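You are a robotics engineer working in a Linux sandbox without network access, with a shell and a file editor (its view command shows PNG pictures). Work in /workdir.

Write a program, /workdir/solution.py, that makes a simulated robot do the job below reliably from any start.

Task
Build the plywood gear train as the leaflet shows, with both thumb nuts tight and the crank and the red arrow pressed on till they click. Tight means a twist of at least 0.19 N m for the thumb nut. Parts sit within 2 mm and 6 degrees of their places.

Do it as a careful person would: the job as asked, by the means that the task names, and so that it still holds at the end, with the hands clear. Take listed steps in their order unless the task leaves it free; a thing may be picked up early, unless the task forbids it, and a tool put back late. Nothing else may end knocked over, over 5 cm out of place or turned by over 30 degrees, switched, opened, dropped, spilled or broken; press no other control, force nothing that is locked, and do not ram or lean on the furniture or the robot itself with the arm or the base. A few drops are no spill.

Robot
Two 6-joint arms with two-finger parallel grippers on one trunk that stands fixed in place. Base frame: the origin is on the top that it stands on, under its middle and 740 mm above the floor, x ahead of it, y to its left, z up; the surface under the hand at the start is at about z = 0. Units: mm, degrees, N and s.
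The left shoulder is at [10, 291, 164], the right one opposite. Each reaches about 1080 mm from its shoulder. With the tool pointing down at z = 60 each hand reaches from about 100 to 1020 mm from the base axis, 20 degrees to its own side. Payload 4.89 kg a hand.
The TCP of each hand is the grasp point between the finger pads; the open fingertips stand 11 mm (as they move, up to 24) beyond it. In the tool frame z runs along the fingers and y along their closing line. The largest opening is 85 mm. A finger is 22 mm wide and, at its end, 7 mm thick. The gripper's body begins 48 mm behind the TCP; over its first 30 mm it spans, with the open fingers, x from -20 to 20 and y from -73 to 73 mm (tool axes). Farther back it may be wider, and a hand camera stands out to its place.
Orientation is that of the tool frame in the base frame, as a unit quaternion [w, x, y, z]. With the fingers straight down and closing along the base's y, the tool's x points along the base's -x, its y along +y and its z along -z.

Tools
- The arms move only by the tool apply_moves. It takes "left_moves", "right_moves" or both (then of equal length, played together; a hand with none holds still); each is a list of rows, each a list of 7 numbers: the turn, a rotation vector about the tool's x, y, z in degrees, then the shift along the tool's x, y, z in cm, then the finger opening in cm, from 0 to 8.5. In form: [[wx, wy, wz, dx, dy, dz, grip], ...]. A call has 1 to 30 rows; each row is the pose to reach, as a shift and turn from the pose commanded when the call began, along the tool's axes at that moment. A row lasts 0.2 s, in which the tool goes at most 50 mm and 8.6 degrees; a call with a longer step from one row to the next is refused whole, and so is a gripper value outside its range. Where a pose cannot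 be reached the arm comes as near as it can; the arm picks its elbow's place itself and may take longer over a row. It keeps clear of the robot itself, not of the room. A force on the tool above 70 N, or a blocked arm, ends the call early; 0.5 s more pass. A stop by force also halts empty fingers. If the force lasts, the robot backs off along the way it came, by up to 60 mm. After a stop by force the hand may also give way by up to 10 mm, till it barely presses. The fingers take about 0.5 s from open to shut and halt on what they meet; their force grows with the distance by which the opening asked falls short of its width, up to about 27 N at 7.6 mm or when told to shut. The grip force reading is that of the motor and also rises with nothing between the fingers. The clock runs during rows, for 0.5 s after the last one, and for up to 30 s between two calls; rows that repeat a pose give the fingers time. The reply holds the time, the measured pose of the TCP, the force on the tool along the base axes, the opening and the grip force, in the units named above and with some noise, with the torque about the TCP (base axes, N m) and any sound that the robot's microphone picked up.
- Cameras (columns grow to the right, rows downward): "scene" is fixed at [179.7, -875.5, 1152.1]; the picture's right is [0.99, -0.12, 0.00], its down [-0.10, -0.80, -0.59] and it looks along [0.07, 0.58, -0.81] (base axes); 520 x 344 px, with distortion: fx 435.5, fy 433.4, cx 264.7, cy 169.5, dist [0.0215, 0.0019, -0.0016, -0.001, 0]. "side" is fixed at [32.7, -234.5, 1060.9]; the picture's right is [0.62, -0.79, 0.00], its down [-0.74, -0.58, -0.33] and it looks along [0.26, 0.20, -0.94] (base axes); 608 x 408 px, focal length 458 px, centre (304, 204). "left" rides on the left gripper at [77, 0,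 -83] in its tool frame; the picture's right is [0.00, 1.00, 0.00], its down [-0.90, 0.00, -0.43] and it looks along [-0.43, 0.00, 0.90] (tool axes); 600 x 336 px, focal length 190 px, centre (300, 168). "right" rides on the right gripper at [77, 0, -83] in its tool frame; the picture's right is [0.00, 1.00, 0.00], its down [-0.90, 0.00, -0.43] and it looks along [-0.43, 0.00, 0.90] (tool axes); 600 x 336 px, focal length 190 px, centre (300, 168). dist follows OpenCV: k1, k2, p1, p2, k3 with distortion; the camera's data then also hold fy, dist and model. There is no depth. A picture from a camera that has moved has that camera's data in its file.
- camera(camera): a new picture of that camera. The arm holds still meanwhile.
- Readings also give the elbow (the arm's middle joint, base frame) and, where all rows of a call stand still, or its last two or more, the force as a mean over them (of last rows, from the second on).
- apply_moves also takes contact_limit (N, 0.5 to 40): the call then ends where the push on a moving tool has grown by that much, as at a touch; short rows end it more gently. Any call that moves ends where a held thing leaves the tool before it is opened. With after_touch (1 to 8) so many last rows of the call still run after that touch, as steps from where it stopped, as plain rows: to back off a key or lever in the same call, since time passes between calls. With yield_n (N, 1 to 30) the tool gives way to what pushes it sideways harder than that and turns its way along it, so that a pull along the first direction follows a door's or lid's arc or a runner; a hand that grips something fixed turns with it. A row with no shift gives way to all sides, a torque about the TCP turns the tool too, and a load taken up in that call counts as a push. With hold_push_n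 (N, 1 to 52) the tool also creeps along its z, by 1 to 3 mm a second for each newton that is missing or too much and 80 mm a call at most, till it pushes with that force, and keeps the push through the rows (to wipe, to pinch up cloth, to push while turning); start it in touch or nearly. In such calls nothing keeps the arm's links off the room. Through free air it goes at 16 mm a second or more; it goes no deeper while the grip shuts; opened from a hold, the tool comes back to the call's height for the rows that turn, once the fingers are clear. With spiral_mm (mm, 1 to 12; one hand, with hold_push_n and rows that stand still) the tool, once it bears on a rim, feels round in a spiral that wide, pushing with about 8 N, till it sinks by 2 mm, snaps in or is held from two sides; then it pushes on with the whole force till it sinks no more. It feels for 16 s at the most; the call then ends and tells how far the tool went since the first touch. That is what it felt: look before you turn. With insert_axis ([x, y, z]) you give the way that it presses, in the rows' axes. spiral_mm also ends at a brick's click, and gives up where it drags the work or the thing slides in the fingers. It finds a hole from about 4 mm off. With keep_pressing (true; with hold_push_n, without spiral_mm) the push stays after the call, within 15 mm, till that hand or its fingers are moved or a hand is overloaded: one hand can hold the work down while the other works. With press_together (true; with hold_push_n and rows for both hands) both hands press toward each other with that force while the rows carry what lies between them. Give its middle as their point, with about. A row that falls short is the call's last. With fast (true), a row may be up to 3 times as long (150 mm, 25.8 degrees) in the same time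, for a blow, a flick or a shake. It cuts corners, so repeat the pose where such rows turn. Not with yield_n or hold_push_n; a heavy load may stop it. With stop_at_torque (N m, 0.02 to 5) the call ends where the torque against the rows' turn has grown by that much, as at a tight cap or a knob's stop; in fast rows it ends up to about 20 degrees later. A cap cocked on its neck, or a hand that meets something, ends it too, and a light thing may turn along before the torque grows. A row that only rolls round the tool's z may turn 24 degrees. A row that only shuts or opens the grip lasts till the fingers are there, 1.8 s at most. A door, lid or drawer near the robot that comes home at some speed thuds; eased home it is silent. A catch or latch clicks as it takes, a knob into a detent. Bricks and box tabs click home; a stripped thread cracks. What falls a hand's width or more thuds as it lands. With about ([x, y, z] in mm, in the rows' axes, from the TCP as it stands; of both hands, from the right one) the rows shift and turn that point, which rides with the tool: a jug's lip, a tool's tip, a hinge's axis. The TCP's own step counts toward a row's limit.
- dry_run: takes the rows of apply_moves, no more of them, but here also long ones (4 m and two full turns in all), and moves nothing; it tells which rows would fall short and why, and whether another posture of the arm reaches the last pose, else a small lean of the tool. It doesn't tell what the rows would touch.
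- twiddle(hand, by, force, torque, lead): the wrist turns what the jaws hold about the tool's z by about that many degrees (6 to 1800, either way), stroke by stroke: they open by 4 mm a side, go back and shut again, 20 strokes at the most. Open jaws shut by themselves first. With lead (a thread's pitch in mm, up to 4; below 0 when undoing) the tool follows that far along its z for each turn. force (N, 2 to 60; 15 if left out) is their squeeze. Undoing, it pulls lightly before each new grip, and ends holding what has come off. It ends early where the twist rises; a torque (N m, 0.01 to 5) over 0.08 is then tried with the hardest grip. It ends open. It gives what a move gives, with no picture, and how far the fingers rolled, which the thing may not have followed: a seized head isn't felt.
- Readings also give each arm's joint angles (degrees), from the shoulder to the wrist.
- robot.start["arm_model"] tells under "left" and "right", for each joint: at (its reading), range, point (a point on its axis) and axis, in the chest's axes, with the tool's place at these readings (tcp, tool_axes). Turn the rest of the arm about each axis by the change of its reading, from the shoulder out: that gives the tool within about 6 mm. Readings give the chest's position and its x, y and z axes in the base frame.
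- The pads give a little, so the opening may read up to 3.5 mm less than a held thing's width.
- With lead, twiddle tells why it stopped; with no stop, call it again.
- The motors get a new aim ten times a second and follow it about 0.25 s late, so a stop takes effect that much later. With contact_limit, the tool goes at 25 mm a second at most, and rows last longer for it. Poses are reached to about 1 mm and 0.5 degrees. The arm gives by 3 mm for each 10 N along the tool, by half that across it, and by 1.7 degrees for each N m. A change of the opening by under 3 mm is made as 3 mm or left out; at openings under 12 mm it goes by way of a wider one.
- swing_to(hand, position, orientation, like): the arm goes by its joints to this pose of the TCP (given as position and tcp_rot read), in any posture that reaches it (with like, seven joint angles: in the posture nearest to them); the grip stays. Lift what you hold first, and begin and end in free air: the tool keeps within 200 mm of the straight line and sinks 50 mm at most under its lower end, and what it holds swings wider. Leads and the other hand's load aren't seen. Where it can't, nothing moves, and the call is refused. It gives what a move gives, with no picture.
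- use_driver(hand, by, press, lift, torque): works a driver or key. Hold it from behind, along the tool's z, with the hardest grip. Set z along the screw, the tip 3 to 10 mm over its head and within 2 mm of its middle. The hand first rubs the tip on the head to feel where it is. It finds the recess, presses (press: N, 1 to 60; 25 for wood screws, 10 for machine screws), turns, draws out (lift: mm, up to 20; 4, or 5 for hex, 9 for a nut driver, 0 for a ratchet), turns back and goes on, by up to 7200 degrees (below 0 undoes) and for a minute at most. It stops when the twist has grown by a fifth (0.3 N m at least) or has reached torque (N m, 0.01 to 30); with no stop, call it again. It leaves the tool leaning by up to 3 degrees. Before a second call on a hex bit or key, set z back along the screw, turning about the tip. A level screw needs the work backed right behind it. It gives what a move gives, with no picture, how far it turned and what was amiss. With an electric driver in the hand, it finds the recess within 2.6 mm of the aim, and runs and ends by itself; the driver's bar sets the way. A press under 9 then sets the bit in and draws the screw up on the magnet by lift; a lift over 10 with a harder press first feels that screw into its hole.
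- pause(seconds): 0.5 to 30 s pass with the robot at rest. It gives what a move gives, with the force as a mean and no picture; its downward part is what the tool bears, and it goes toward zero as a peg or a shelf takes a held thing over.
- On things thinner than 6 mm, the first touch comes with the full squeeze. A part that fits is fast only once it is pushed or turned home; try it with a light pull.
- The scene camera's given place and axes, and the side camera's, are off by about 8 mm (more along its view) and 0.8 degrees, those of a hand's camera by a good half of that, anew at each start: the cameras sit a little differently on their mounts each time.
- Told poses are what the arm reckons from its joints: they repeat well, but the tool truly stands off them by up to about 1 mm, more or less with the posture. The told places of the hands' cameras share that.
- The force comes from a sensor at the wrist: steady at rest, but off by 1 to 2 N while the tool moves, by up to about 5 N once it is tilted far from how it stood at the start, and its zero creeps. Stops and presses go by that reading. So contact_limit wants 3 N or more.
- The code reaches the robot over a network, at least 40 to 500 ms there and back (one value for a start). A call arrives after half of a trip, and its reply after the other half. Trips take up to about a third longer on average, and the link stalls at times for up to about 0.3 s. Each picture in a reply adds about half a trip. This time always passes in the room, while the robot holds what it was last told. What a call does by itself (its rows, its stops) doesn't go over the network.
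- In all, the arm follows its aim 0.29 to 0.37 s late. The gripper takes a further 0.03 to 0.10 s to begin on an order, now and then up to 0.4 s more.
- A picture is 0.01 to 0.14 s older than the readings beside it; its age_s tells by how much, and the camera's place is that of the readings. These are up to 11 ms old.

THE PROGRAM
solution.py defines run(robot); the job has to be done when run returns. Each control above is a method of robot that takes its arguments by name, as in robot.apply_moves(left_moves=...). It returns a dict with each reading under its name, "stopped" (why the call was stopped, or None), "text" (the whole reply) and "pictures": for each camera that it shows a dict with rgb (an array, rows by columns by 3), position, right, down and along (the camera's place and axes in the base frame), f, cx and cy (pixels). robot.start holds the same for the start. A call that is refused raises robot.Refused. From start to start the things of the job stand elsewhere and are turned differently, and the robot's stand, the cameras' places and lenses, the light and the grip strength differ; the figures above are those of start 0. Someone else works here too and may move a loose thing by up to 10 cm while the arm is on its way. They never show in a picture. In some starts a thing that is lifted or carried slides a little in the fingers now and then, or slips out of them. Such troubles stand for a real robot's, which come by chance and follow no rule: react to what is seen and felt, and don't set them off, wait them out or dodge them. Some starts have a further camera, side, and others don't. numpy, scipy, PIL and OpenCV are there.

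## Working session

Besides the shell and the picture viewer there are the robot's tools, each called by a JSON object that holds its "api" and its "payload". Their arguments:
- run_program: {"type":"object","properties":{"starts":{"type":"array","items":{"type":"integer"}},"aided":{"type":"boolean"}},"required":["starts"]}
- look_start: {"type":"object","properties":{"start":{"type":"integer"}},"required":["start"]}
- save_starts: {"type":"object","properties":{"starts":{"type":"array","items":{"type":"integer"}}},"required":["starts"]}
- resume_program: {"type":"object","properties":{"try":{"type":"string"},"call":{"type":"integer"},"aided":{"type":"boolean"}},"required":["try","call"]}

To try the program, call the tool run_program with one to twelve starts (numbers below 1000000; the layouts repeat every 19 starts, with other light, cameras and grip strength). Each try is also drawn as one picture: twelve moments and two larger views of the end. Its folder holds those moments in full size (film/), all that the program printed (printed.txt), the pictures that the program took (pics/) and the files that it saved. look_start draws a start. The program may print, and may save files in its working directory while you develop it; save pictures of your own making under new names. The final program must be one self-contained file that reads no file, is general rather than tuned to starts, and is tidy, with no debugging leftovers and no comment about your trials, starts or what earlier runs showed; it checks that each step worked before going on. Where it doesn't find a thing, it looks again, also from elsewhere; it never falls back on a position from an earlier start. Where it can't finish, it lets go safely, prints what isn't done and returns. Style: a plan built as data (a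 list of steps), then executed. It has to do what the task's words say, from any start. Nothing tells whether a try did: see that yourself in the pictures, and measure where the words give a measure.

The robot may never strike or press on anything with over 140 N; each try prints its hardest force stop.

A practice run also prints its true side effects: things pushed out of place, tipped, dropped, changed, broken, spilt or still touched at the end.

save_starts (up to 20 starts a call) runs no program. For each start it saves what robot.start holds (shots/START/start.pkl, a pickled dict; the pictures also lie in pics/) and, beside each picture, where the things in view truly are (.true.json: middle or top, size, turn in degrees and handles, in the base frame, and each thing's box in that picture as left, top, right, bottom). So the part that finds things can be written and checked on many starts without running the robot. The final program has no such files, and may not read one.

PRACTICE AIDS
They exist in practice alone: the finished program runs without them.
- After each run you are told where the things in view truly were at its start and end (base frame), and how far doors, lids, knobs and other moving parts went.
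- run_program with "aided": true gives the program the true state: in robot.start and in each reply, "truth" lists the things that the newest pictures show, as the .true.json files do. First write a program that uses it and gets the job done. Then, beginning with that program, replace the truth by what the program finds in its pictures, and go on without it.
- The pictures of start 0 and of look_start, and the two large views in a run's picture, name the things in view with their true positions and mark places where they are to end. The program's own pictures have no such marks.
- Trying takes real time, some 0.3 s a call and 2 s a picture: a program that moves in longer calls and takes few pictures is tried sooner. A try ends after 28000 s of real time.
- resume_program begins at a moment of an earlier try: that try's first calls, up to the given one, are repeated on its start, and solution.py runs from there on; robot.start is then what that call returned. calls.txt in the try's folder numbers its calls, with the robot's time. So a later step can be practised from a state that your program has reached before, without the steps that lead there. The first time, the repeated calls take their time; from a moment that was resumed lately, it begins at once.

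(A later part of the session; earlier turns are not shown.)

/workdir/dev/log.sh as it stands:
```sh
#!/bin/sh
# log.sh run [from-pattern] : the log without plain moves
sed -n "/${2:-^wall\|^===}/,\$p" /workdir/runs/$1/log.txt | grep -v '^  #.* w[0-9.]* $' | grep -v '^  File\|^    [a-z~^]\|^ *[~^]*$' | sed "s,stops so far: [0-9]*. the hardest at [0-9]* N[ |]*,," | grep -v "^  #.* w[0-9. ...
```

```bash
cd /workdir; cat dev/rv.py; sh dev/log.sh 037_start240 2>/dev/null | head -60; ls runs/037_start240 runs/037_start240/pics | head -30
```

```text
# reload the views of a run
exec(open('/workdir/dev/data.py').read())
ALLKINDS={k.name:k for k in(BASE,LEAFLET,GEAR_BOARD,BRIDGE_BOARD,*KIT)}
class Stub:
    class Refused(Exception): pass
    def __init__(s,n): s.start=pickle.load(open(f'/workdir/shots/{n%19}/start.pkl','rb'))
class Run:
    def __init__(s,name):
        s.name=name; s.dir='/workdir/runs/'+name; s.d=pickle.load(open(s.dir+'/spy.pkl','rb')); s.meta={m['n']:m for m in s.d['views']}; s.stub=Stub(int(name.split('start')[1]))
        s.files=sorted(f for f in glob.glob(s.dir+'/pics/*.png') if ('left' in f or 'right' in f) and not os.path.basename(f).startswith('000'))
        s.files.sort(key=lambda f:int(os.path.basename(f).split('_')[0])); s.files=dict(zip(s.meta,s.files[-len(s.meta):]))
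    def bench(s,n):
        st=s.meta[n]['state']; b=Builder(s.stub)
        b.things=[Thing(ALLKINDS[k],np.array(p)) for k,p in st['things']]; b.base=b.things[0] if b.things else None; b.left=st['left']; b.walls=room_walls(b.left,b.things[1]) if b.things else []
        b.fitted={PLAN[i]:b.things[j] for i,j in st['fitted'].items()}
        for a,d in zip(b.arms,st['arms']):
            a.mount,a.cast,a.home,a.grip,a.hold,a.pose,a.opening=d['mount'],d['cast'],d['home'],d['grip'],d['hold'],d['pose'],d['opening']; a.aim=a.pose; a.load=None if d['load'] is None else b.things[d['load']]
        return b
    def view(s,n,b=None):
        m=s.meta[n]; c=s.bench(n); arm=c.arms[m['cam']=='right']; cam=m['tool']@CAMERA_MOUNT
        p=dict(rgb=cv2.imread(s.files[n])[...,::-1].copy(),right=cam[:3,0],down=cam[:3,1],along=cam[:3,2],position=cam[:3,3],f=m['f'],cx=m['centre'][0]+.5,cy=m['centre'][1]+.5)
        v=View(p,arm,c.other(arm)); v.n=n; v.truth=m['truth']; v.tag=m['tag']; v.b=c
        if b: v.arm=b.arms[m['cam']=='right']
        return v
    def near(s,v,kind,place):
        return min((t for t in v.b.things if t.kind is kind),key=lambda t:norm(t.middle[:2]-place[:2]))
def zoom(v,centre,items=(),k=6,size=240,stretch=False):
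    u=v.project(np.array(centre,float)[None])[0]; M=np.array([[k,0,size/2-k*u[0]],[0,k,size/2-k*u[1]]],float)
    im=cv2.warpAffine(v.rgb[...,::-1].copy(),M,(size,size),flags=cv2.INTER_CUBIC)
    if stretch: im=cv2.normalize(im,None,0,255,cv2.NORM_MINMAX)
    for kind,p in items:
        pts,_,off,tr=v.compare(kind,p,[],1)
        if len(pts):
            for q,w in zip(v.project(pts),tr): cv2.circle(im,tuple(np.round(M@[*q,1]).astype(int).tolist()),1,(255,0,255) if w>.2 else (255,255,0),-1)
    return im
wall 594.0 [('left', array([-3.45, -2.87,  0.78]), array([-0.22,  0.33, -0.28])), ('right', array([-3.  , -1.27, -1.38]), array([-0.15, -0.02, -0.14]))]
 found base c[320.13 -30.3   37.01] yaw -153.7 tilt 0.0 ~err[-0.9  0.7  0. ] yaw -154 tilt 0
 found leaflet c[601.57 -34.54 131.36] yaw -84.8 tilt 0.0 ~err[-0.4  1.5 -1.6] yaw -85 tilt 0
 found gear board c[301.15 246.41   8.  ] yaw 95.3 tilt 0.0 ~err[-0.9 -0.6 -0. ] yaw -85 tilt 0
 found bridge board c[ 311.72 -377.22   14.5 ] yaw -92.0 tilt 0.0 ~err[-0.3  0.8  1.5] yaw -92 tilt 0
 found bridge plate c[ 373.69 -379.5    28.  ] yaw -92.0 tilt 0.0 ~err[-0.3  0.5  0. ] yaw -92 tilt 0
 found output gear c[257.54 170.34  41.25] yaw 82.0 tilt 0.0 ~err[-0.5  0.3  0.3] yaw -78 tilt 0
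 found double gear c[352.86 193.89  23.5 ] yaw 174.0 tilt 0.0 ~err[-1.1 -0.1 -0.5] yaw -6 tilt 0
 found double gear c[231.6  386.15  16.24] yaw 67.2 tilt 18.9 ~err[-0.4 -0.8 -0.8] yaw -113 tilt 19
 found drive pinion c[381.35 398.14  34.25] yaw 11.7 tilt 0.0 ~err[-0.6  0.1  0.2] yaw -96 tilt 0
 found arrow c[ 439.6  -202.55    6.  ] yaw 118.5 tilt 0.0 ~err[-0.4  1.5 -0. ] yaw 118 tilt 0
 found crank c[ 277.22 -364.77   26.76] yaw 18.6 tilt 0.0 ~err[ 0.2  0.2 -0.2] yaw 18 tilt 0
 found thumb nut c[ 220.05 -184.83    6.  ] yaw 118.6 tilt 0.0 ~err[0.  0.2 0. ] yaw -50 tilt 0
 found pillar sleeve c[ 431.15 -356.55   18.  ] yaw 171.6 tilt 0.0 ~err[ 0.1  0.5 -0. ] yaw 148 tilt 0
 found pillar sleeve c[ 333.87 -377.2    34.01] yaw 138.8 tilt 0.0 ~err[-0.1 -0.2  0. ] yaw 76 tilt 0
 found short spacer c[403.61 269.74   4.5 ] yaw -74.0 tilt 0.0 ~err[-0.4 -0.3 -0.5] yaw 23 tilt 0
 found tall spacer c[297.51 275.3   25.  ] yaw -12.7 tilt 180.0 ~err[-0.5  0.3 -0. ] yaw 8 tilt 0
=== step 0 the short spacer on the third axle call 74 clock 122.0
 spot 78 0.83 short spacer c[403.41 269.58   4.5 ] yaw -74.0 tilt 0.0 ~err[-0.6 -0.4 -0.5] yaw 23 tilt 0
 move left direct lean 0/0 worth 1.63 width 20 open 33 daring 0 goal [301.03 -39.74  21.81] tilt 0
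  #83 dry_run every row is in reach
   felt False miss [0.4 0.3 0.5] 
   sups seize [0.61, 0.59] 
 load 89 sup 0.52 d [ 0.2 -0.1 -0. ] [-0.  0.  0.] short spacer c[302.29 -39.66 112.48] yaw 131.4 tilt 0.3 ~err[-0.7  0.3 -0.5] yaw -131 tilt 0
 base sup [0.56, 0.56, 0.56, 0.35, 0.4] d [-0.74 -0.03] -0.03 err[-1.6  0.7 -0. ] yaw -154 tilt 0
   felt False miss [ 0.5 -0.2 -0.1] h 68.9
 load 92 sup 0.51 d [-0. -0. -0.] [-0. -0.  0.] short spacer c[300.67 -39.95  73.48] yaw 131.4 tilt 0.3 ~err[-1.3  0.  -0.5] yaw -131 tilt 0
 base sup [0.54, 0.54, 0.54, 0.38, 0.4] d [ 0.01 -0.07] 0.05 err[-1.6  0.6 -0. ] yaw -154 tilt 0
  #93 186s  l16 contact=8.0 p[297.5 -41.9  88. ] F[-0.7 -0.6  0.7] T[ 0.1  -0.01  0.01] w18.5 stopped in row 5 (left hand): TOUCH
   felt True miss [ 0.4 -0.4 41.2] h 62.0
  #94 191s  l3 hold_pu=8 spiral_=4 insert_=[0.   0.01 1.  ] p[297.4 -41.7  47.8] F[-0.2  0.3  0.3] T[ 0.    0.   -0.01] w18.5 the left tool went since the first touch: [-0.2, 0.3, -40.2] | stopped in row 3 (left hand): it sank and bears again, or is held from two sides
   felt False miss [-0.  -0.2  1. ] h 21.8
 base sup [0.53, 0.43, 0.42, 0.31, 0.36] d [ 0.1  -0.35] 0.01 err[-1.5  0.2 -0. ] yaw -154 tilt 0
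 onpin 98 -0.2 short spacer c[300.6  -40.32  26.12] yaw 131.4 tilt 0.0 ~err[-0.4 -0.3 -0.9] yaw -131 tilt 0
   sups find_on_pin [0.48, 0.48, 0.23, 0.23, 0.2, 0.07, 0.05, 0.05, 0.04] 
 done None local [-0.13  0.2  -0.18] spin 0.1 short spacer c[300.6  -40.32  26.12] yaw 131.4 tilt 0.0 ~err[-0.4 -0.3 -0.9] yaw -131 tilt 0
=== step 1 the tall spacer on the fourth axle call 99 clock 197.3
 spot 102 0.83 tall spacer c[297.39 275.49  25.  ] yaw -12.7 tilt 180.0 ~err[-0.6  0.5 -0. ] yaw 8 tilt 0
 move left direct lean 0/0 worth 1.98 width 20 open 33 daring 0 goal [262.22 -59.09  39.8 ] tilt 180
  #107 dry_run every row is in reach
   felt False miss [ 0.4  0.4 -0.3] 
   sups seize [0.64, 0.65] 
 load 113 sup 0.55 d [-0.2  0.  -0. ] [-0.  -0.1 -0. ] tall spacer c[262.3  -59.34 116.8 ] yaw -48.4 tilt 179.6 ~err[-0.7  0.7 -0.2] yaw -28 tilt 0
 base sup [0.52, 0.51, 0.5, 0.39, 0.34] d [0.41 0.75] -0.01 err[-1.1  1.   0. ] yaw -154 tilt 0
   felt False miss [ 0.4 -0.3 -0.8] h 64.7
 load 116 sup 0.52 d [ 0. -0. -0.] [-0.  -0.1 -0. ] tall spacer c[262.99 -58.42  73.71] yaw -48.4 tilt 179.6 ~err[-1.   0.6 -0.3] yaw -28 tilt 0
 base sup [0.59, 0.47, 0.59, 0.4, 0.41] d [-0.57 -0.19] 0.00 err[-1.7  0.8 -0. ] yaw -154 tilt 0
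   felt False miss [0.4 0.3 1.5] h 22.3
 base sup [0.58, 0.43, 0.49, 0.35, 0.42] d [ 0.06 -0.04] -0.01 err[-1.6  0.7  0. ] yaw -154 tilt 0
 onpin 120 -0.2 tall spacer c[262.13 -58.5   30.63] yaw -48.5 tilt 179.9 ~err[-0.9  0.5 -0.4] yaw -29 tilt 0
   sups find_on_pin [0.43, 0.43, 0.15, 0.15, 0.1, 0.14, 0.14, 0.06, 0.08] 
 done None local [-0.04 -0.05 -0.17] spin 0.2 tall spacer c[262.13 -58.5   30.63] yaw -48.5 tilt 179.9 ~err[-0.9  0.5 -0.4] yaw -29 tilt 0
=== step 2 the drive pinion on the first axle call 121 clock 235.0
 spot 125 0.66 drive pinion c[381.78 398.13  34.25] yaw 84.1 tilt 0.0 ~err[-0.2  0.1  0.3] yaw -96 tilt 0
 round 4 drive pinion c[381.69 398.07  34.25] yaw 84.2 tilt 0.0 ~err[-0.3  0.1  0.3] yaw -96 tilt 0
   sups walk_round [0.61, 0.68, 0.51] [0.23, 0.2, 0.37, 0.21, 0.22]
 move left direct lean 0/0 worth 2.33 width 14 open 27 daring 0 goal [376.69  -1.95  21.8 ] tilt 0
  #140 dry_run every row is in reach
   felt False miss [ 0.3 -0.2 -0.6] 
   sups seize [0.47, 0.49] 
runs/037_start240:
calls.txt
film
film.png
log.txt
pics
printed.txt
solution.py
spy.pkl

runs/037_start240/pics:
000_left.json
000_left.png
000_right.json
000_right.png
000_scene.json
000_scene.png
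000_side.json
000_side.png
007_left.json
007_left.png
009_right.json
009_right.png
014_left.json
014_left.png
018_left.json
018_left.png
022_left.json
022_left.png
027_left.json
```

```bash
cd /workdir; cat src/d_vision.py; cat dev/log.sh; cat dev/spy.py
```

```text
# ----------------------------------------------------------------------------
# Seeing: shapes are laid over the hand cameras' pictures and moved till they fit.
# ----------------------------------------------------------------------------

GAMMA = 2.0                             # edges lie truest in linear light
FLAT = (30, 30, 0.02, 0.02, 0.02, 20)   # how far a fit may move a pose: x, y, z and the three turns
LYING = (30, 30, 1, 20, 20, 20)
FREE = (30, 30, 10, 20, 20, 20)
FROM_AFAR = (8, 5, 3, 2, 1.5, 1, 1)     # within how many pixels edges are sought, round by round, for a large thing


def ramp(value, low, high):
    return np.clip((value - low) / (high - low), 0, 1)


def sample(image, pixels, mode=cv2.INTER_LINEAR):
    return cv2.remap(image, pixels.astype("f4"), None, mode, borderMode=cv2.BORDER_CONSTANT)


class View:
    """A picture from a hand's camera, with the parts of the robot that may be in it."""

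    def __init__(self, picture, arm, other):
        told = frame(picture["right"], picture["down"], picture["along"], picture["position"])
        self.arm = arm
        self.tool = told @ inverse(CAMERA_MOUNT)
        self.tool[:3, 3] = arm.pose[:3, 3]
        self.fingers = [solid.moved(self.tool) for solid in finger_solids(arm.opening)]
        self.links = np.vstack([arm.balls()[0, :24], other.balls()[0]])
        self.rgb = np.asarray(picture["rgb"])
        self.size = np.array(self.rgb.shape[1::-1])
        self.f, self.centre = picture["f"], np.array([picture["cx"], picture["cy"]]) - 0.5

    @property
    def camera(self):
        return self.tool @ self.arm.mount

    def pixels(self, local):
        """Where points, given in the camera's frame, fall in the picture."""
        return local[..., :2] / np.maximum(local[..., 2:], 1e-3) * self.f + self.centre

    def project(self, points):
        return self.pixels(apply(inverse(self.camera), points))

    def ground(self, pixels, z):
        """Where the rays through the pixels reach that height."""
        camera = self.camera
        rays = np.concatenate([(pixels - self.centre) / self.f, np.ones(pixels.shape[:-1] + (1,))], -1)
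        rays = rays @ camera[:3, :3].T
        return camera[:3, 3] + rays * ((z - camera[2, 3]) / np.minimum(rays[..., 2], -1e-3))[..., None]

    def sees(self, points, solids=(), grow=1.5):
        """Which points are in the picture and hidden neither by the robot nor by the solids."""
        eye, pixels = self.camera[:3, 3], self.project(points)
        seen = ((pixels > 1) & (pixels < self.size - 2)).all(1)
        rays, toward_links = points - eye, self.links[:, :3] - eye
        along = np.clip(unit(rays) @ toward_links.T, 0, np.linalg.norm(rays, axis=1)[:, None])
        closest = (toward_links ** 2).sum(1) - 2 * along * (unit(rays) @ toward_links.T) + along ** 2
        seen &= (closest > self.links[:, 3] ** 2).all(1)
        for solid in self.fingers:
            seen &= ~solid.hides(eye, points, 1.5)
        for solid in solids:
            seen &= ~solid.hides(eye, points, grow)
        return seen

    @functools.lru_cache(maxsize=4)
    def colours(self):
        """Each pixel's brightness, and its logs of red and of blue over green."""
        smooth = cv2.GaussianBlur(self.rgb.astype("f4"), (0, 0), 0.6)
        logs = np.log(smooth + 6)
        return smooth.mean(2), logs[..., ::2] - logs[..., 1:2]

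    @functools.lru_cache(maxsize=10)
    def gradients(self):
        """The slopes of each colour along the rows and the columns, and the slope of a faint edge."""
        linear = cv2.GaussianBlur((self.rgb.astype("f4") + 8) ** GAMMA, (0, 0), 0.6)
        level = cv2.blur(linear, (9, 9)) ** (1 / GAMMA)
        faint = (2.3 + 0.09 * level.mean(2, keepdims=True)) * GAMMA * level ** (GAMMA - 1)
        return [image.round().astype("i2") for image in (cv2.Scharr(linear, -1, 1, 0) / 32,
                                                         cv2.Scharr(linear, -1, 0, 1) / 32, faint)]

    def paint(self, colour):
        """How well each pixel agrees with the colour, from 0 to 1."""
        light, chroma = self.colours()
        pale, deep, spread = map(np.float32, PAINTS[colour])
        off = chroma - np.float32(self.arm.cast) - pale
        off -= np.clip(off @ (deep - pale) / norm(deep - pale) ** 2, 0, 1)[..., None] * (deep - pale)
        agreement = 1 / (1 + ((off ** 2).sum(2) / spread ** 2) ** 2)
        if colour in ("white", "grey", "wood", "brass", "yellow"):
            agreement = np.maximum(agreement, ramp(light, 215, 238) * (0.9 if colour in ("white", "wood") else 0.6))
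        if colour in ("white", "black"):
            window = 1 + 2 * round(32 * self.f / max(self.camera[2, 3], 130))
            contrast = light / (cv2.medianBlur(light.astype("u1"), window) + 1.0)
            among_colours = ramp(cv2.blur(agreement, (window, window)), 0.6, 0.4)
            dark = np.maximum(ramp(contrast, 0.9, 0.65), among_colours * ramp(contrast, 1.6, 1.25))
            agreement *= ramp(contrast, 0.95, 1.2) if colour == "white" else dark
        return agreement.astype("f4")

    @functools.lru_cache(maxsize=6)
    def edge_maps(self):
        """For eight directions, stacked: how clear an edge of that direction is near each pixel."""
        *slopes, faint = self.gradients()
        gx, gy = (slope / faint.astype("f4") for slope in slopes)
        xx, xy, yy = (gx * gx).sum(2), (gx * gy).sum(2), (gy * gy).sum(2)
        maps = []
        for c, s, _ in (np.float32(toward(22.5 * k)) for k in range(8)):
            across = np.maximum(xx * s * s - 2 * xy * c * s + yy * c * c, 0)
            clarity = across / (across + 1) * (across / (xx + yy + 1e-6)) ** 3
            maps.append(np.maximum(clarity, 1.2 * cv2.GaussianBlur(clarity, (0, 0), 2)).astype("f2"))
        return np.array(maps)

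    def open_pixels(self, solids):
        """Where in the picture the table is hidden neither by the robot nor by the solids."""
        pixels = np.dstack(np.meshgrid(*(np.arange(1.5, size, 4) for size in self.size)))
        seen = self.sees(self.ground(pixels, 0).reshape(-1, 3), solids).reshape(pixels.shape[:2])
        return cv2.resize(seen.astype("f4"), tuple(self.size))

    def nearest_edges(self, pixels, normals, width):
        """How far along each normal the picture's nearest matching edge lies, and how clear it is."""
        steps = np.arange(-round(5 * width + 2), round(5 * width + 2) + 1) / 2
        lines = pixels[:, None] + steps[:, None] * normals[:, None]
        *slopes, faint = self.gradients()
        faint = sample(faint, pixels[:, None]) + 1e-3
        gx, gy = (sample(slope, lines, cv2.INTER_CUBIC) / faint for slope in slopes)
        across = ((gx * normals[:, :1, None] + gy * normals[:, 1:, None]) ** 2).sum(2)
        strength = np.sqrt(across)
        peaks = (strength[:, 1:-1] >= strength[:, :-2]) & (strength[:, 1:-1] >= strength[:, 2:])
        clarity = strength / (strength + 1) * (across / ((gx ** 2 + gy ** 2).sum(2) + 1e-6)) ** 2
        clarity = clarity[:, 1:-1] * peaks
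        best, rows = (clarity * np.exp(-0.5 * (steps[1:-1] / width) ** 2)).argmax(1), np.arange(len(pixels))
        a, b, c = (strength[rows, best + k] for k in range(3))
        finer = 0.25 * (a - c) / np.minimum(a - 2 * b + c, -1e-6) * peaks[rows, best]
        return steps[best + 1] + finer, clarity[rows, best]

    def compare(self, kind, pose, solids, width):
        """The kind's seen edge points, how their places in the picture change as they move, their
        offsets from the picture's edges, and the trust in these."""
        camera = self.camera
        eye = apply(inverse(pose), camera[:3, 3])
        points, along, lengths = (column[0] for column in kind.shape.outline(eye[None]))
        seen = lengths > 0
        for solid in kind.shape.solids:
            seen &= ~solid.hides(eye, points, -0.7)
        points, along = apply(pose, points[seen]), along[seen] @ pose[:3, :3].T
        seen = self.sees(points, solids)
        if not seen.any():
            return np.zeros((0, 3)), np.zeros((0, 3)), np.zeros(0), np.zeros(0)
        points, along = points[seen], along[seen]
        local = apply(inverse(camera), points)
        pixels = self.pixels(local)
        normals = unit(self.project(points + 0.1 * along) - pixels)[:, ::-1] * (1, -1)
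        offsets, clarity = self.nearest_edges(pixels, normals, width)
        pulls = np.column_stack([normals, -(normals * local[:, :2]).sum(1) / local[:, 2]]) * self.f / local[:, 2:]
        return points, pulls @ camera[:3, :3].T, offsets, clarity / (1 + (offsets / (0.6 * width)) ** 2)


def leverage(axes, points, pulls):
    """How shifts along and turns about the axes move the points in the picture."""
    points, pulls = apply(inverse(axes), points), pulls @ axes[:3, :3]
    return np.hstack([pulls, np.radians(np.cross(points, pulls))])


def near(solids, place, reach):
    return [solid for solid in solids if solid.distance(place) < reach]


def fit(kind, start, views, solids=(), spread=FREE, widths=(3, 2, 1.5, 1, 1), axes=None):
    """Moves a pose till the kind's edges lie on the pictures'. Returns it with the share that do."""
    middle = apply(start, kind.middle)
    axes = shift(middle) if axes is None else axes
    solids = near(solids, middle, kind.radius + 90)
    stiffness = np.diag(1 / np.square(spread))
    change, pose = np.zeros(6), start
    for width in widths:
        points, pulls, offsets, trust = map(np.concatenate, zip(*(view.compare(kind, pose, solids, width)
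                                                                  for view in views)))
        if len(trust) < 10:
            return start, 0.0
        rows = leverage(shift(axes[:3, :3] @ change[:3]) @ axes, points, pulls)
        change += np.linalg.solve(rows.T * trust @ rows + stiffness, rows.T @ (trust * offsets) - stiffness @ change)
        pose = axes @ nudge(change) @ inverse(axes) @ start
    return rigid(pose), float(trust.mean())


def calibrate(arms, pose, close, far):
    """Fits the base's pose together with the way that each camera sits on its mount: first to the
    close pictures, then to the far ones too. Returns the pose and how well the poorer camera agrees."""
    stiffness = np.diag(1 / np.square([30, 30, 20] + [4, 4, 6, 0.5, 0.5, 0.3] * 2))
    change, start = np.zeros(15), pose
    stages = [(close, width) for width in (10, 10, 8, 8, 6, 5, 4, 3, 2, 1.5)]
    for views, width in stages + [(close + far, width) for width in (3, 2, 2, 1.5, 1, 1)]:
        normal, right_side, support = stiffness.copy(), -stiffness @ change, {arm: [0] for arm in arms}
        for view in views:
            points, pulls, offsets, trust = view.compare(BASE, pose, (), width)
            rows = np.hstack([leverage(shift(pose[:3, 3]), points, pulls)[:, [0, 1, 5]],
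                              *(-leverage(view.camera, points, pulls) * (view.arm is arm) for arm in arms)])
            normal += rows.T * trust @ rows / width ** 2
            right_side += rows.T @ (trust * offsets) / width ** 2
            support[view.arm].extend(trust)
        change += np.linalg.solve(normal, right_side)
        pose = shift(*change[:2], 0) @ start @ turn(change[2] * Z)
        for arm, six in zip(arms, change[3:].reshape(2, 6)):
            arm.mount = CAMERA_MOUNT @ nudge(six)
    return pose, min(np.mean(trust) for trust in support.values())


def colour_cast(view):
    """How far the camera's colours are off, judged by the mat."""
    table = np.array([(x, y, 0) for x in range(130, 480, 10) for y in range(-450, 550, 10)], float)
    chroma = sample(view.colours()[1], view.project(table[view.sees(table)])[None])[0]
    green = np.array([-0.22, -0.18])
    for spread in (0.25, 0.15, 0.1, 0.1):
        green = np.median(chroma[np.linalg.norm(chroma - green, axis=1) < spread], axis=0)
    return green - (-0.28, -0.125)


def left_edge(views):
    """Where the green mat ends on the left, at the wall."""
    ys = np.arange(450.0, 1000.0, 4)
    edges = []
    for view, x in itertools.product(views, range(150, 500, 50)):
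        points = np.column_stack([np.full(len(ys), x), ys, 0 * ys])
        green, seen = -sample(view.colours()[1], view.project(points)[None])[0, :, 0], view.sees(points)
        step = np.r_[-np.ones(6), np.ones(6)]
        drop = np.convolve(green, step, "same") * (np.convolve(seen, np.abs(step), "same") == len(step))
        if drop.max() > 0.6:
            edges.append(ys[drop.argmax()])
    return float(np.median(edges)) if len(edges) > 2 else None
#!/bin/sh
# log.sh run [from-pattern] : the log without plain moves
sed -n "/${2:-^wall\|^===}/,\$p" /workdir/runs/$1/log.txt | grep -v '^  #.* w[0-9.]* $' | grep -v '^  File\|^    [a-z~^]\|^ *[~^]*$' | sed "s,stops so far: [0-9]*. the hardest at [0-9]* N[ |]*,," | grep -v "^  #.* w[0-9.]* $" | sed 's/; the commanded pose now lies on the row.s line, as far along as the tool got//; s/the force on the tool changed by as much as was asked/TOUCH/; s/; the commanded pose is now the measured one//' | cut -c1-${3:-420}
# ---- development harness: logs calls, views and beliefs; can resume at a step
import sys,pickle,time,traceback,base64,zlib
np.set_printoptions(precision=2,suppress=True,linewidth=200)
RESUME=None; LIMIT=3200; AFTER=None
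#RESUME#
class Spy:
    def __init__(s,robot):
        s.robot=robot; s.start=robot.start; s.Refused=robot.Refused; s.n=0; s.truth=[]; s.views=[]; s.states={}; s.clock=0; s.last=robot.start
    def __getattr__(s,name):
        def f(**k):
            s.n+=1
            if s.clock>LIMIT: raise RuntimeError('too long')
            try: r=getattr(s.robot,name)(**k)
            except s.Refused as e: print('  #%d %s REFUSED %s'%(s.n,name,e)); raise
            if r.get('truth') is not None and name=='camera': s.truth=r['truth']
            if 'clock' in r and name!='camera': s.clock=r['clock']
            h='left' if 'left_moves' in k or k.get('hand')=='left' else 'right'
            o={a:b for a,b in k.items() if not a.endswith('_moves')}
            extra=' | '.join(l for l in r.get('text','').split('\n') if l and not l.split(':')[0].replace('left_','').replace('right_','') in('clock','position','tcp_rot','force','wrist_torque','width','finger_force','joint angles','elbow','chest position','chest axes','truth','mean force','head pan, tilt') and 'joints allow' not in l)
            if name not in('camera','pause'):
                if h+'_position' in r: print('  #%d %.0fs %s %s%s %s p%s %s w%.1f %s'%(s.n,s.clock,name.replace('apply_moves',''),h[0],len(k.get(h+'_moves',[])),' '.join('%s=%s'%(a[:7],np.round(b,2) if not isinstance(b,str) else b) for a,b in o.items()),np.array(r[h+'_position']),'F%s T%s'%(np.array(r[h+'_force']),np.array(r[h+'_wrist_torque'])) if extra else '',r[h+'_width'],extra[:520]))
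                else: print('  #%d %s %s'%(s.n,name,extra[:200]))
            elif 'sound' in extra: print('  #%d %s'%(s.n,extra[:200]))
            return r
        return f
ALLKINDS={k.name:k for k in(BASE,LEAFLET,GEAR_BOARD,BRIDGE_BOARD,*KIT)}
NAMES={'base':'gear train base','gear board':'gear parts board','bridge board':'bridge parts board','leaflet':'gear train leaflet'}
def vs_truth(spy,kind,pose):
    T=[t for t in spy.truth if t['name']==NAMES.get(kind.name,kind.name)]
    c=apply(pose,kind.middle); txt='%s c%s yaw %.1f tilt %.1f'%(kind.name,c,yaw_of(pose),tilt_of(pose))
    if T:
        t=min(T,key=lambda t:norm(c-t['centre'])); txt+=' ~err%s yaw %.0f tilt %.0f'%(np.round(c-t['centre'],1),t['yaw'],t['tilt'])
    return txt
def state_of(b):
    return dict(things=[(t.kind.name,t.pose.copy()) for t in b.things],fitted={PLAN.index(s):b.things.index(t) for s,t in b.fitted.items() if t in b.things},left=b.left,
        arms=[dict(mount=a.mount.copy(),cast=a.cast,home=a.home.copy(),pose=a.pose.copy(),opening=a.opening,grip=a.grip,hold=a.hold.copy(),origin=a.origin,span=a.span,load=b.things.index(a.load) if a.load in b.things else None) for a in b.arms])
def restore(b,st):
    b.things=[Thing(ALLKINDS[n],np.array(p)) for n,p in st['things']]; b.base=b.things[0] if b.things else None; b.left=st['left']; b.walls=room_walls(b.left,b.things[1])
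    b.fitted={PLAN[i]:b.things[j] for i,j in st['fitted'].items()}
    for a,d in zip(b.arms,st['arms']):
        a.mount,a.cast,a.home,a.grip,a.hold=d['mount'],d['cast'],d['home'],d['grip'],d['hold']; a.origin=d.get('origin'); a.span=d.get('span',0); a.load=None if d['load'] is None else b.things[d['load']]
def wrap_method(cls,name,before=None,after=None):
    old=getattr(cls,name)
    def new(self,*a,**k):
        ctx=before(self,*a,**k) if before else None
        if ctx=='skip': return
        try: r=old(self,*a,**k)
        except Trouble as e:
            if name in('attempt','survey'): print('TROUBLE #%d %s'%(self.robot.n,e))
            raise
        if after: after(self,r,ctx,*a,**k)
        return r
    setattr(cls,name,new)
def hook():
    def pic(b,v,_,arm):
        v.n=b.robot.n; b.robot.views.append(dict(n=v.n,cam=arm.name,tool=v.tool,state=state_of(b),truth=b.robot.truth,tag=[f.name for f in traceback.extract_stack() if f.name not in('new','pic','picture','<module>','run')][-4:],f=v.f,centre=v.centre))
    wrap_method(Bench,'picture',after=pic)
    def pre_survey(b):
        if RESUME: restore(b,RESUME['state']); return 'skip'
    def surveyed(b,r,_):
        print('wall',b.left,[(a.name,(inverse(CAMERA_MOUNT)@a.mount)[:3,3],turn_of(inverse(CAMERA_MOUNT)@a.mount)) for a in b.arms])
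        b.robot.truth=[t for v in b.robot.views for t in v['truth']]
        for t in b.things: print(' found',vs_truth(b.robot,t.kind,t.pose))
    wrap_method(Bench,'survey',pre_survey,surveyed)
    def pre_step(b,step):
        i=PLAN.index(step)
        if (RESUME and i<RESUME['step'] and not b.tries) or (STOP is not None and i>=STOP): b.done.add(step); return 'skip'
        print('=== step',i,step,'call',b.robot.n,'clock',b.robot.clock); b.robot.states.setdefault(i,dict(step=i,call=b.robot.n,state=state_of(b))); sys.stdout.flush()
    def post_step(b,r,_,step):
        if step not in b.done: return
        t=b.fitted[step]; l=inverse(b.base.pose)@t.pose
        print(' done',r,'local',apply(l,t.kind.middle)-t.kind.middle-(step.x,0,step.z),'spin %.1f'%wrap(yaw_of(l),t.kind.period or 1),vs_truth(b.robot,t.kind,t.pose))
    wrap_method(Builder,'carry_out',pre_step,lambda b,r,c,step:(post_step(b,r,c,step),globals().get('after_step',lambda *a:0)(b,step))); wrap_method(Builder,'attempt')
    wrap_method(Bench,'walk_round',after=lambda b,r,_,arm,t,*a:len(r)!=1 and print(' round',len(r),vs_truth(b.robot,t.kind,t.pose)))
    wrap_method(Bench,'spot',after=lambda b,r,_,t,*a:print(' spot',b.robot.n,'%.2f'%r,vs_truth(b.robot,t.kind,t.pose)))
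    wrap_method(Planner,'choose_move',after=lambda b,r,_,t,*a:print(' move',r.arm.name,'direct' if r.direct else 'interim','lean %.0f/%.0f worth %.2f width %.0f open %.0f daring %d'%(lean_of(t.pose@r.grasp),lean_of(r.goal@r.grasp),r.worth,r.width,r.opening,b.daring),'goal',r.goal[:3,3],'tilt %.0f'%tilt_of(r.goal)))
    def seen(b,r,old,view):
        arm=view.arm; c=arm.load.kind.middle; print(' load',b.robot.n,'sup',np.round(r,2),'d',np.round(apply(arm.hold,c)-apply(old,c),1),np.round(turn_of(arm.hold@inverse(old)),1),vs_truth(b.robot,arm.load.kind,arm.load.pose))
    wrap_method(Handler,'see_load',lambda b,v:[v.arm.hold.copy()],lambda b,r,o,v:seen(b,r,o[0],v))
    wrap_method(Bench,'refit_base',lambda b,*a:[b.base.pose.copy()],lambda b,r,o,*a:print(' base sup',SUP.pop('refit_base',''),'d',(b.base.pose-o[0])[:2,3],'%.2f'%wrap(yaw_of(b.base.pose)-yaw_of(o[0])),vs_truth(b.robot,BASE,b.base.pose).split('~')[-1]))
    wrap_method(Rig,'feel',after=lambda b,r,_,arm,goal,*a,**k:print('   felt',r,'miss',np.round((arm.pose-goal)[:3,3],1),'h %.1f'%b.height(arm.load.kind,arm.pose@arm.hold) if arm.load else ''))
    wrap_method(Builder,'find_on_pin',after=lambda b,r,_,step,t,*a:print(' onpin',b.robot.n,r if r is None else '%.1f'%r,vs_truth(b.robot,t.kind,t.pose)))
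    wrap_method(Builder,'read_shaft',after=lambda b,r,_,t:print(' shaft',b.robot.n,vs_truth(b.robot,t.kind,t.pose)))
    wrap_method(Bench,'take_stock',after=lambda b,r,_,*a:b.fitted and print(' stock',[(t.kind.name,t.middle.round().tolist()) for t in b.things if t not in b.fitted.values()]))
    global fit
    old_fit=fit
    def fit(*a,**k):
        r=old_fit(*a,**k); who=sys._getframe(1); name=who.f_code.co_name
        while name in('<genexpr>','best','best_fit'): who=who.f_back; name=who.f_code.co_name
        if name in('<listcomp>',): name=who.f_back.f_code.co_name
        if name=='refit_spin' and who.f_back.f_code.co_name=='point': SUP['point']=max(SUP.get('point',0),round(r[1],2))
        if name in('refit_base','seize','walk_round','find_on_pin','read_square'): SUP.setdefault(name,[]).append(round(r[1],2))
        return r
    def sups(name): return lambda *a:print('   sups',name,(lambda l:l if len(l)<12 else l[:6]+['max',max(l)])(SUP.pop(name,'')),SUP.pop('read_square',''))
    wrap_method(Bench,'walk_round',after=lambda b,r,*a:len(r)>1 and sups('walk_round')()); wrap_method(Builder,'find_on_pin',after=sups('find_on_pin')); wrap_method(Handler,'seize',after=sups('seize')); wrap_method(Builder,'point',after=lambda b,r,_,step:print(' point',b.robot.n,r,SUP.pop('point',''),vs_truth(b.robot,step.kind,b.fitted[step].pose),'base yaw %.1f'%yaw_of(b.base.pose)))
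    wrap_method(Builder,'read_shaft',after=sups(''))
    wrap_method(Search,'hanging',after=lambda s,r,*a:print(' hanging %.2f'%r[1],r[0][:3,3],'yaw %.0f tilt %.1f'%(yaw_of(r[0]),tilt_of(r[0]))))
SUP={}
STOP=None
#STOP#
_run=run
def run(robot):
    out=sys.stdout; sys.stdout=open('log.txt','w'); spy=Spy(robot); hook(); t0=time.process_time()
    if RESUME: spy.n=RESUME['call']
    import signal
    def late(*a): raise RuntimeError('too much processor time')
    try: signal.signal(signal.SIGVTALRM,late); signal.setitimer(signal.ITIMER_VIRTUAL,1200)
    except Exception as e: print('no timer',e)
    try: _run(spy)
    except Exception as e: traceback.print_exc(file=sys.stdout); print('EXC',repr(e),file=out)
    finally:
        print('END clock',spy.clock,'cpu %.0f'%(time.process_time()-t0),'MB',__import__('resource').getrusage(0).ru_maxrss//1000); sys.stdout.flush()
        pickle.dump(dict(views=spy.views,states=spy.states),open('spy.pkl','wb'))
        lines=[l.strip() for l in open('log.txt')]
        print([l[4:12] for l in lines if l.startswith('=== step')][-1:],[l[8:70] for l in lines if l.startswith('TROUBLE')][:9],[l[:60] for l in lines if l.startswith(('END','Stopped','The gear'))],file=out)
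```

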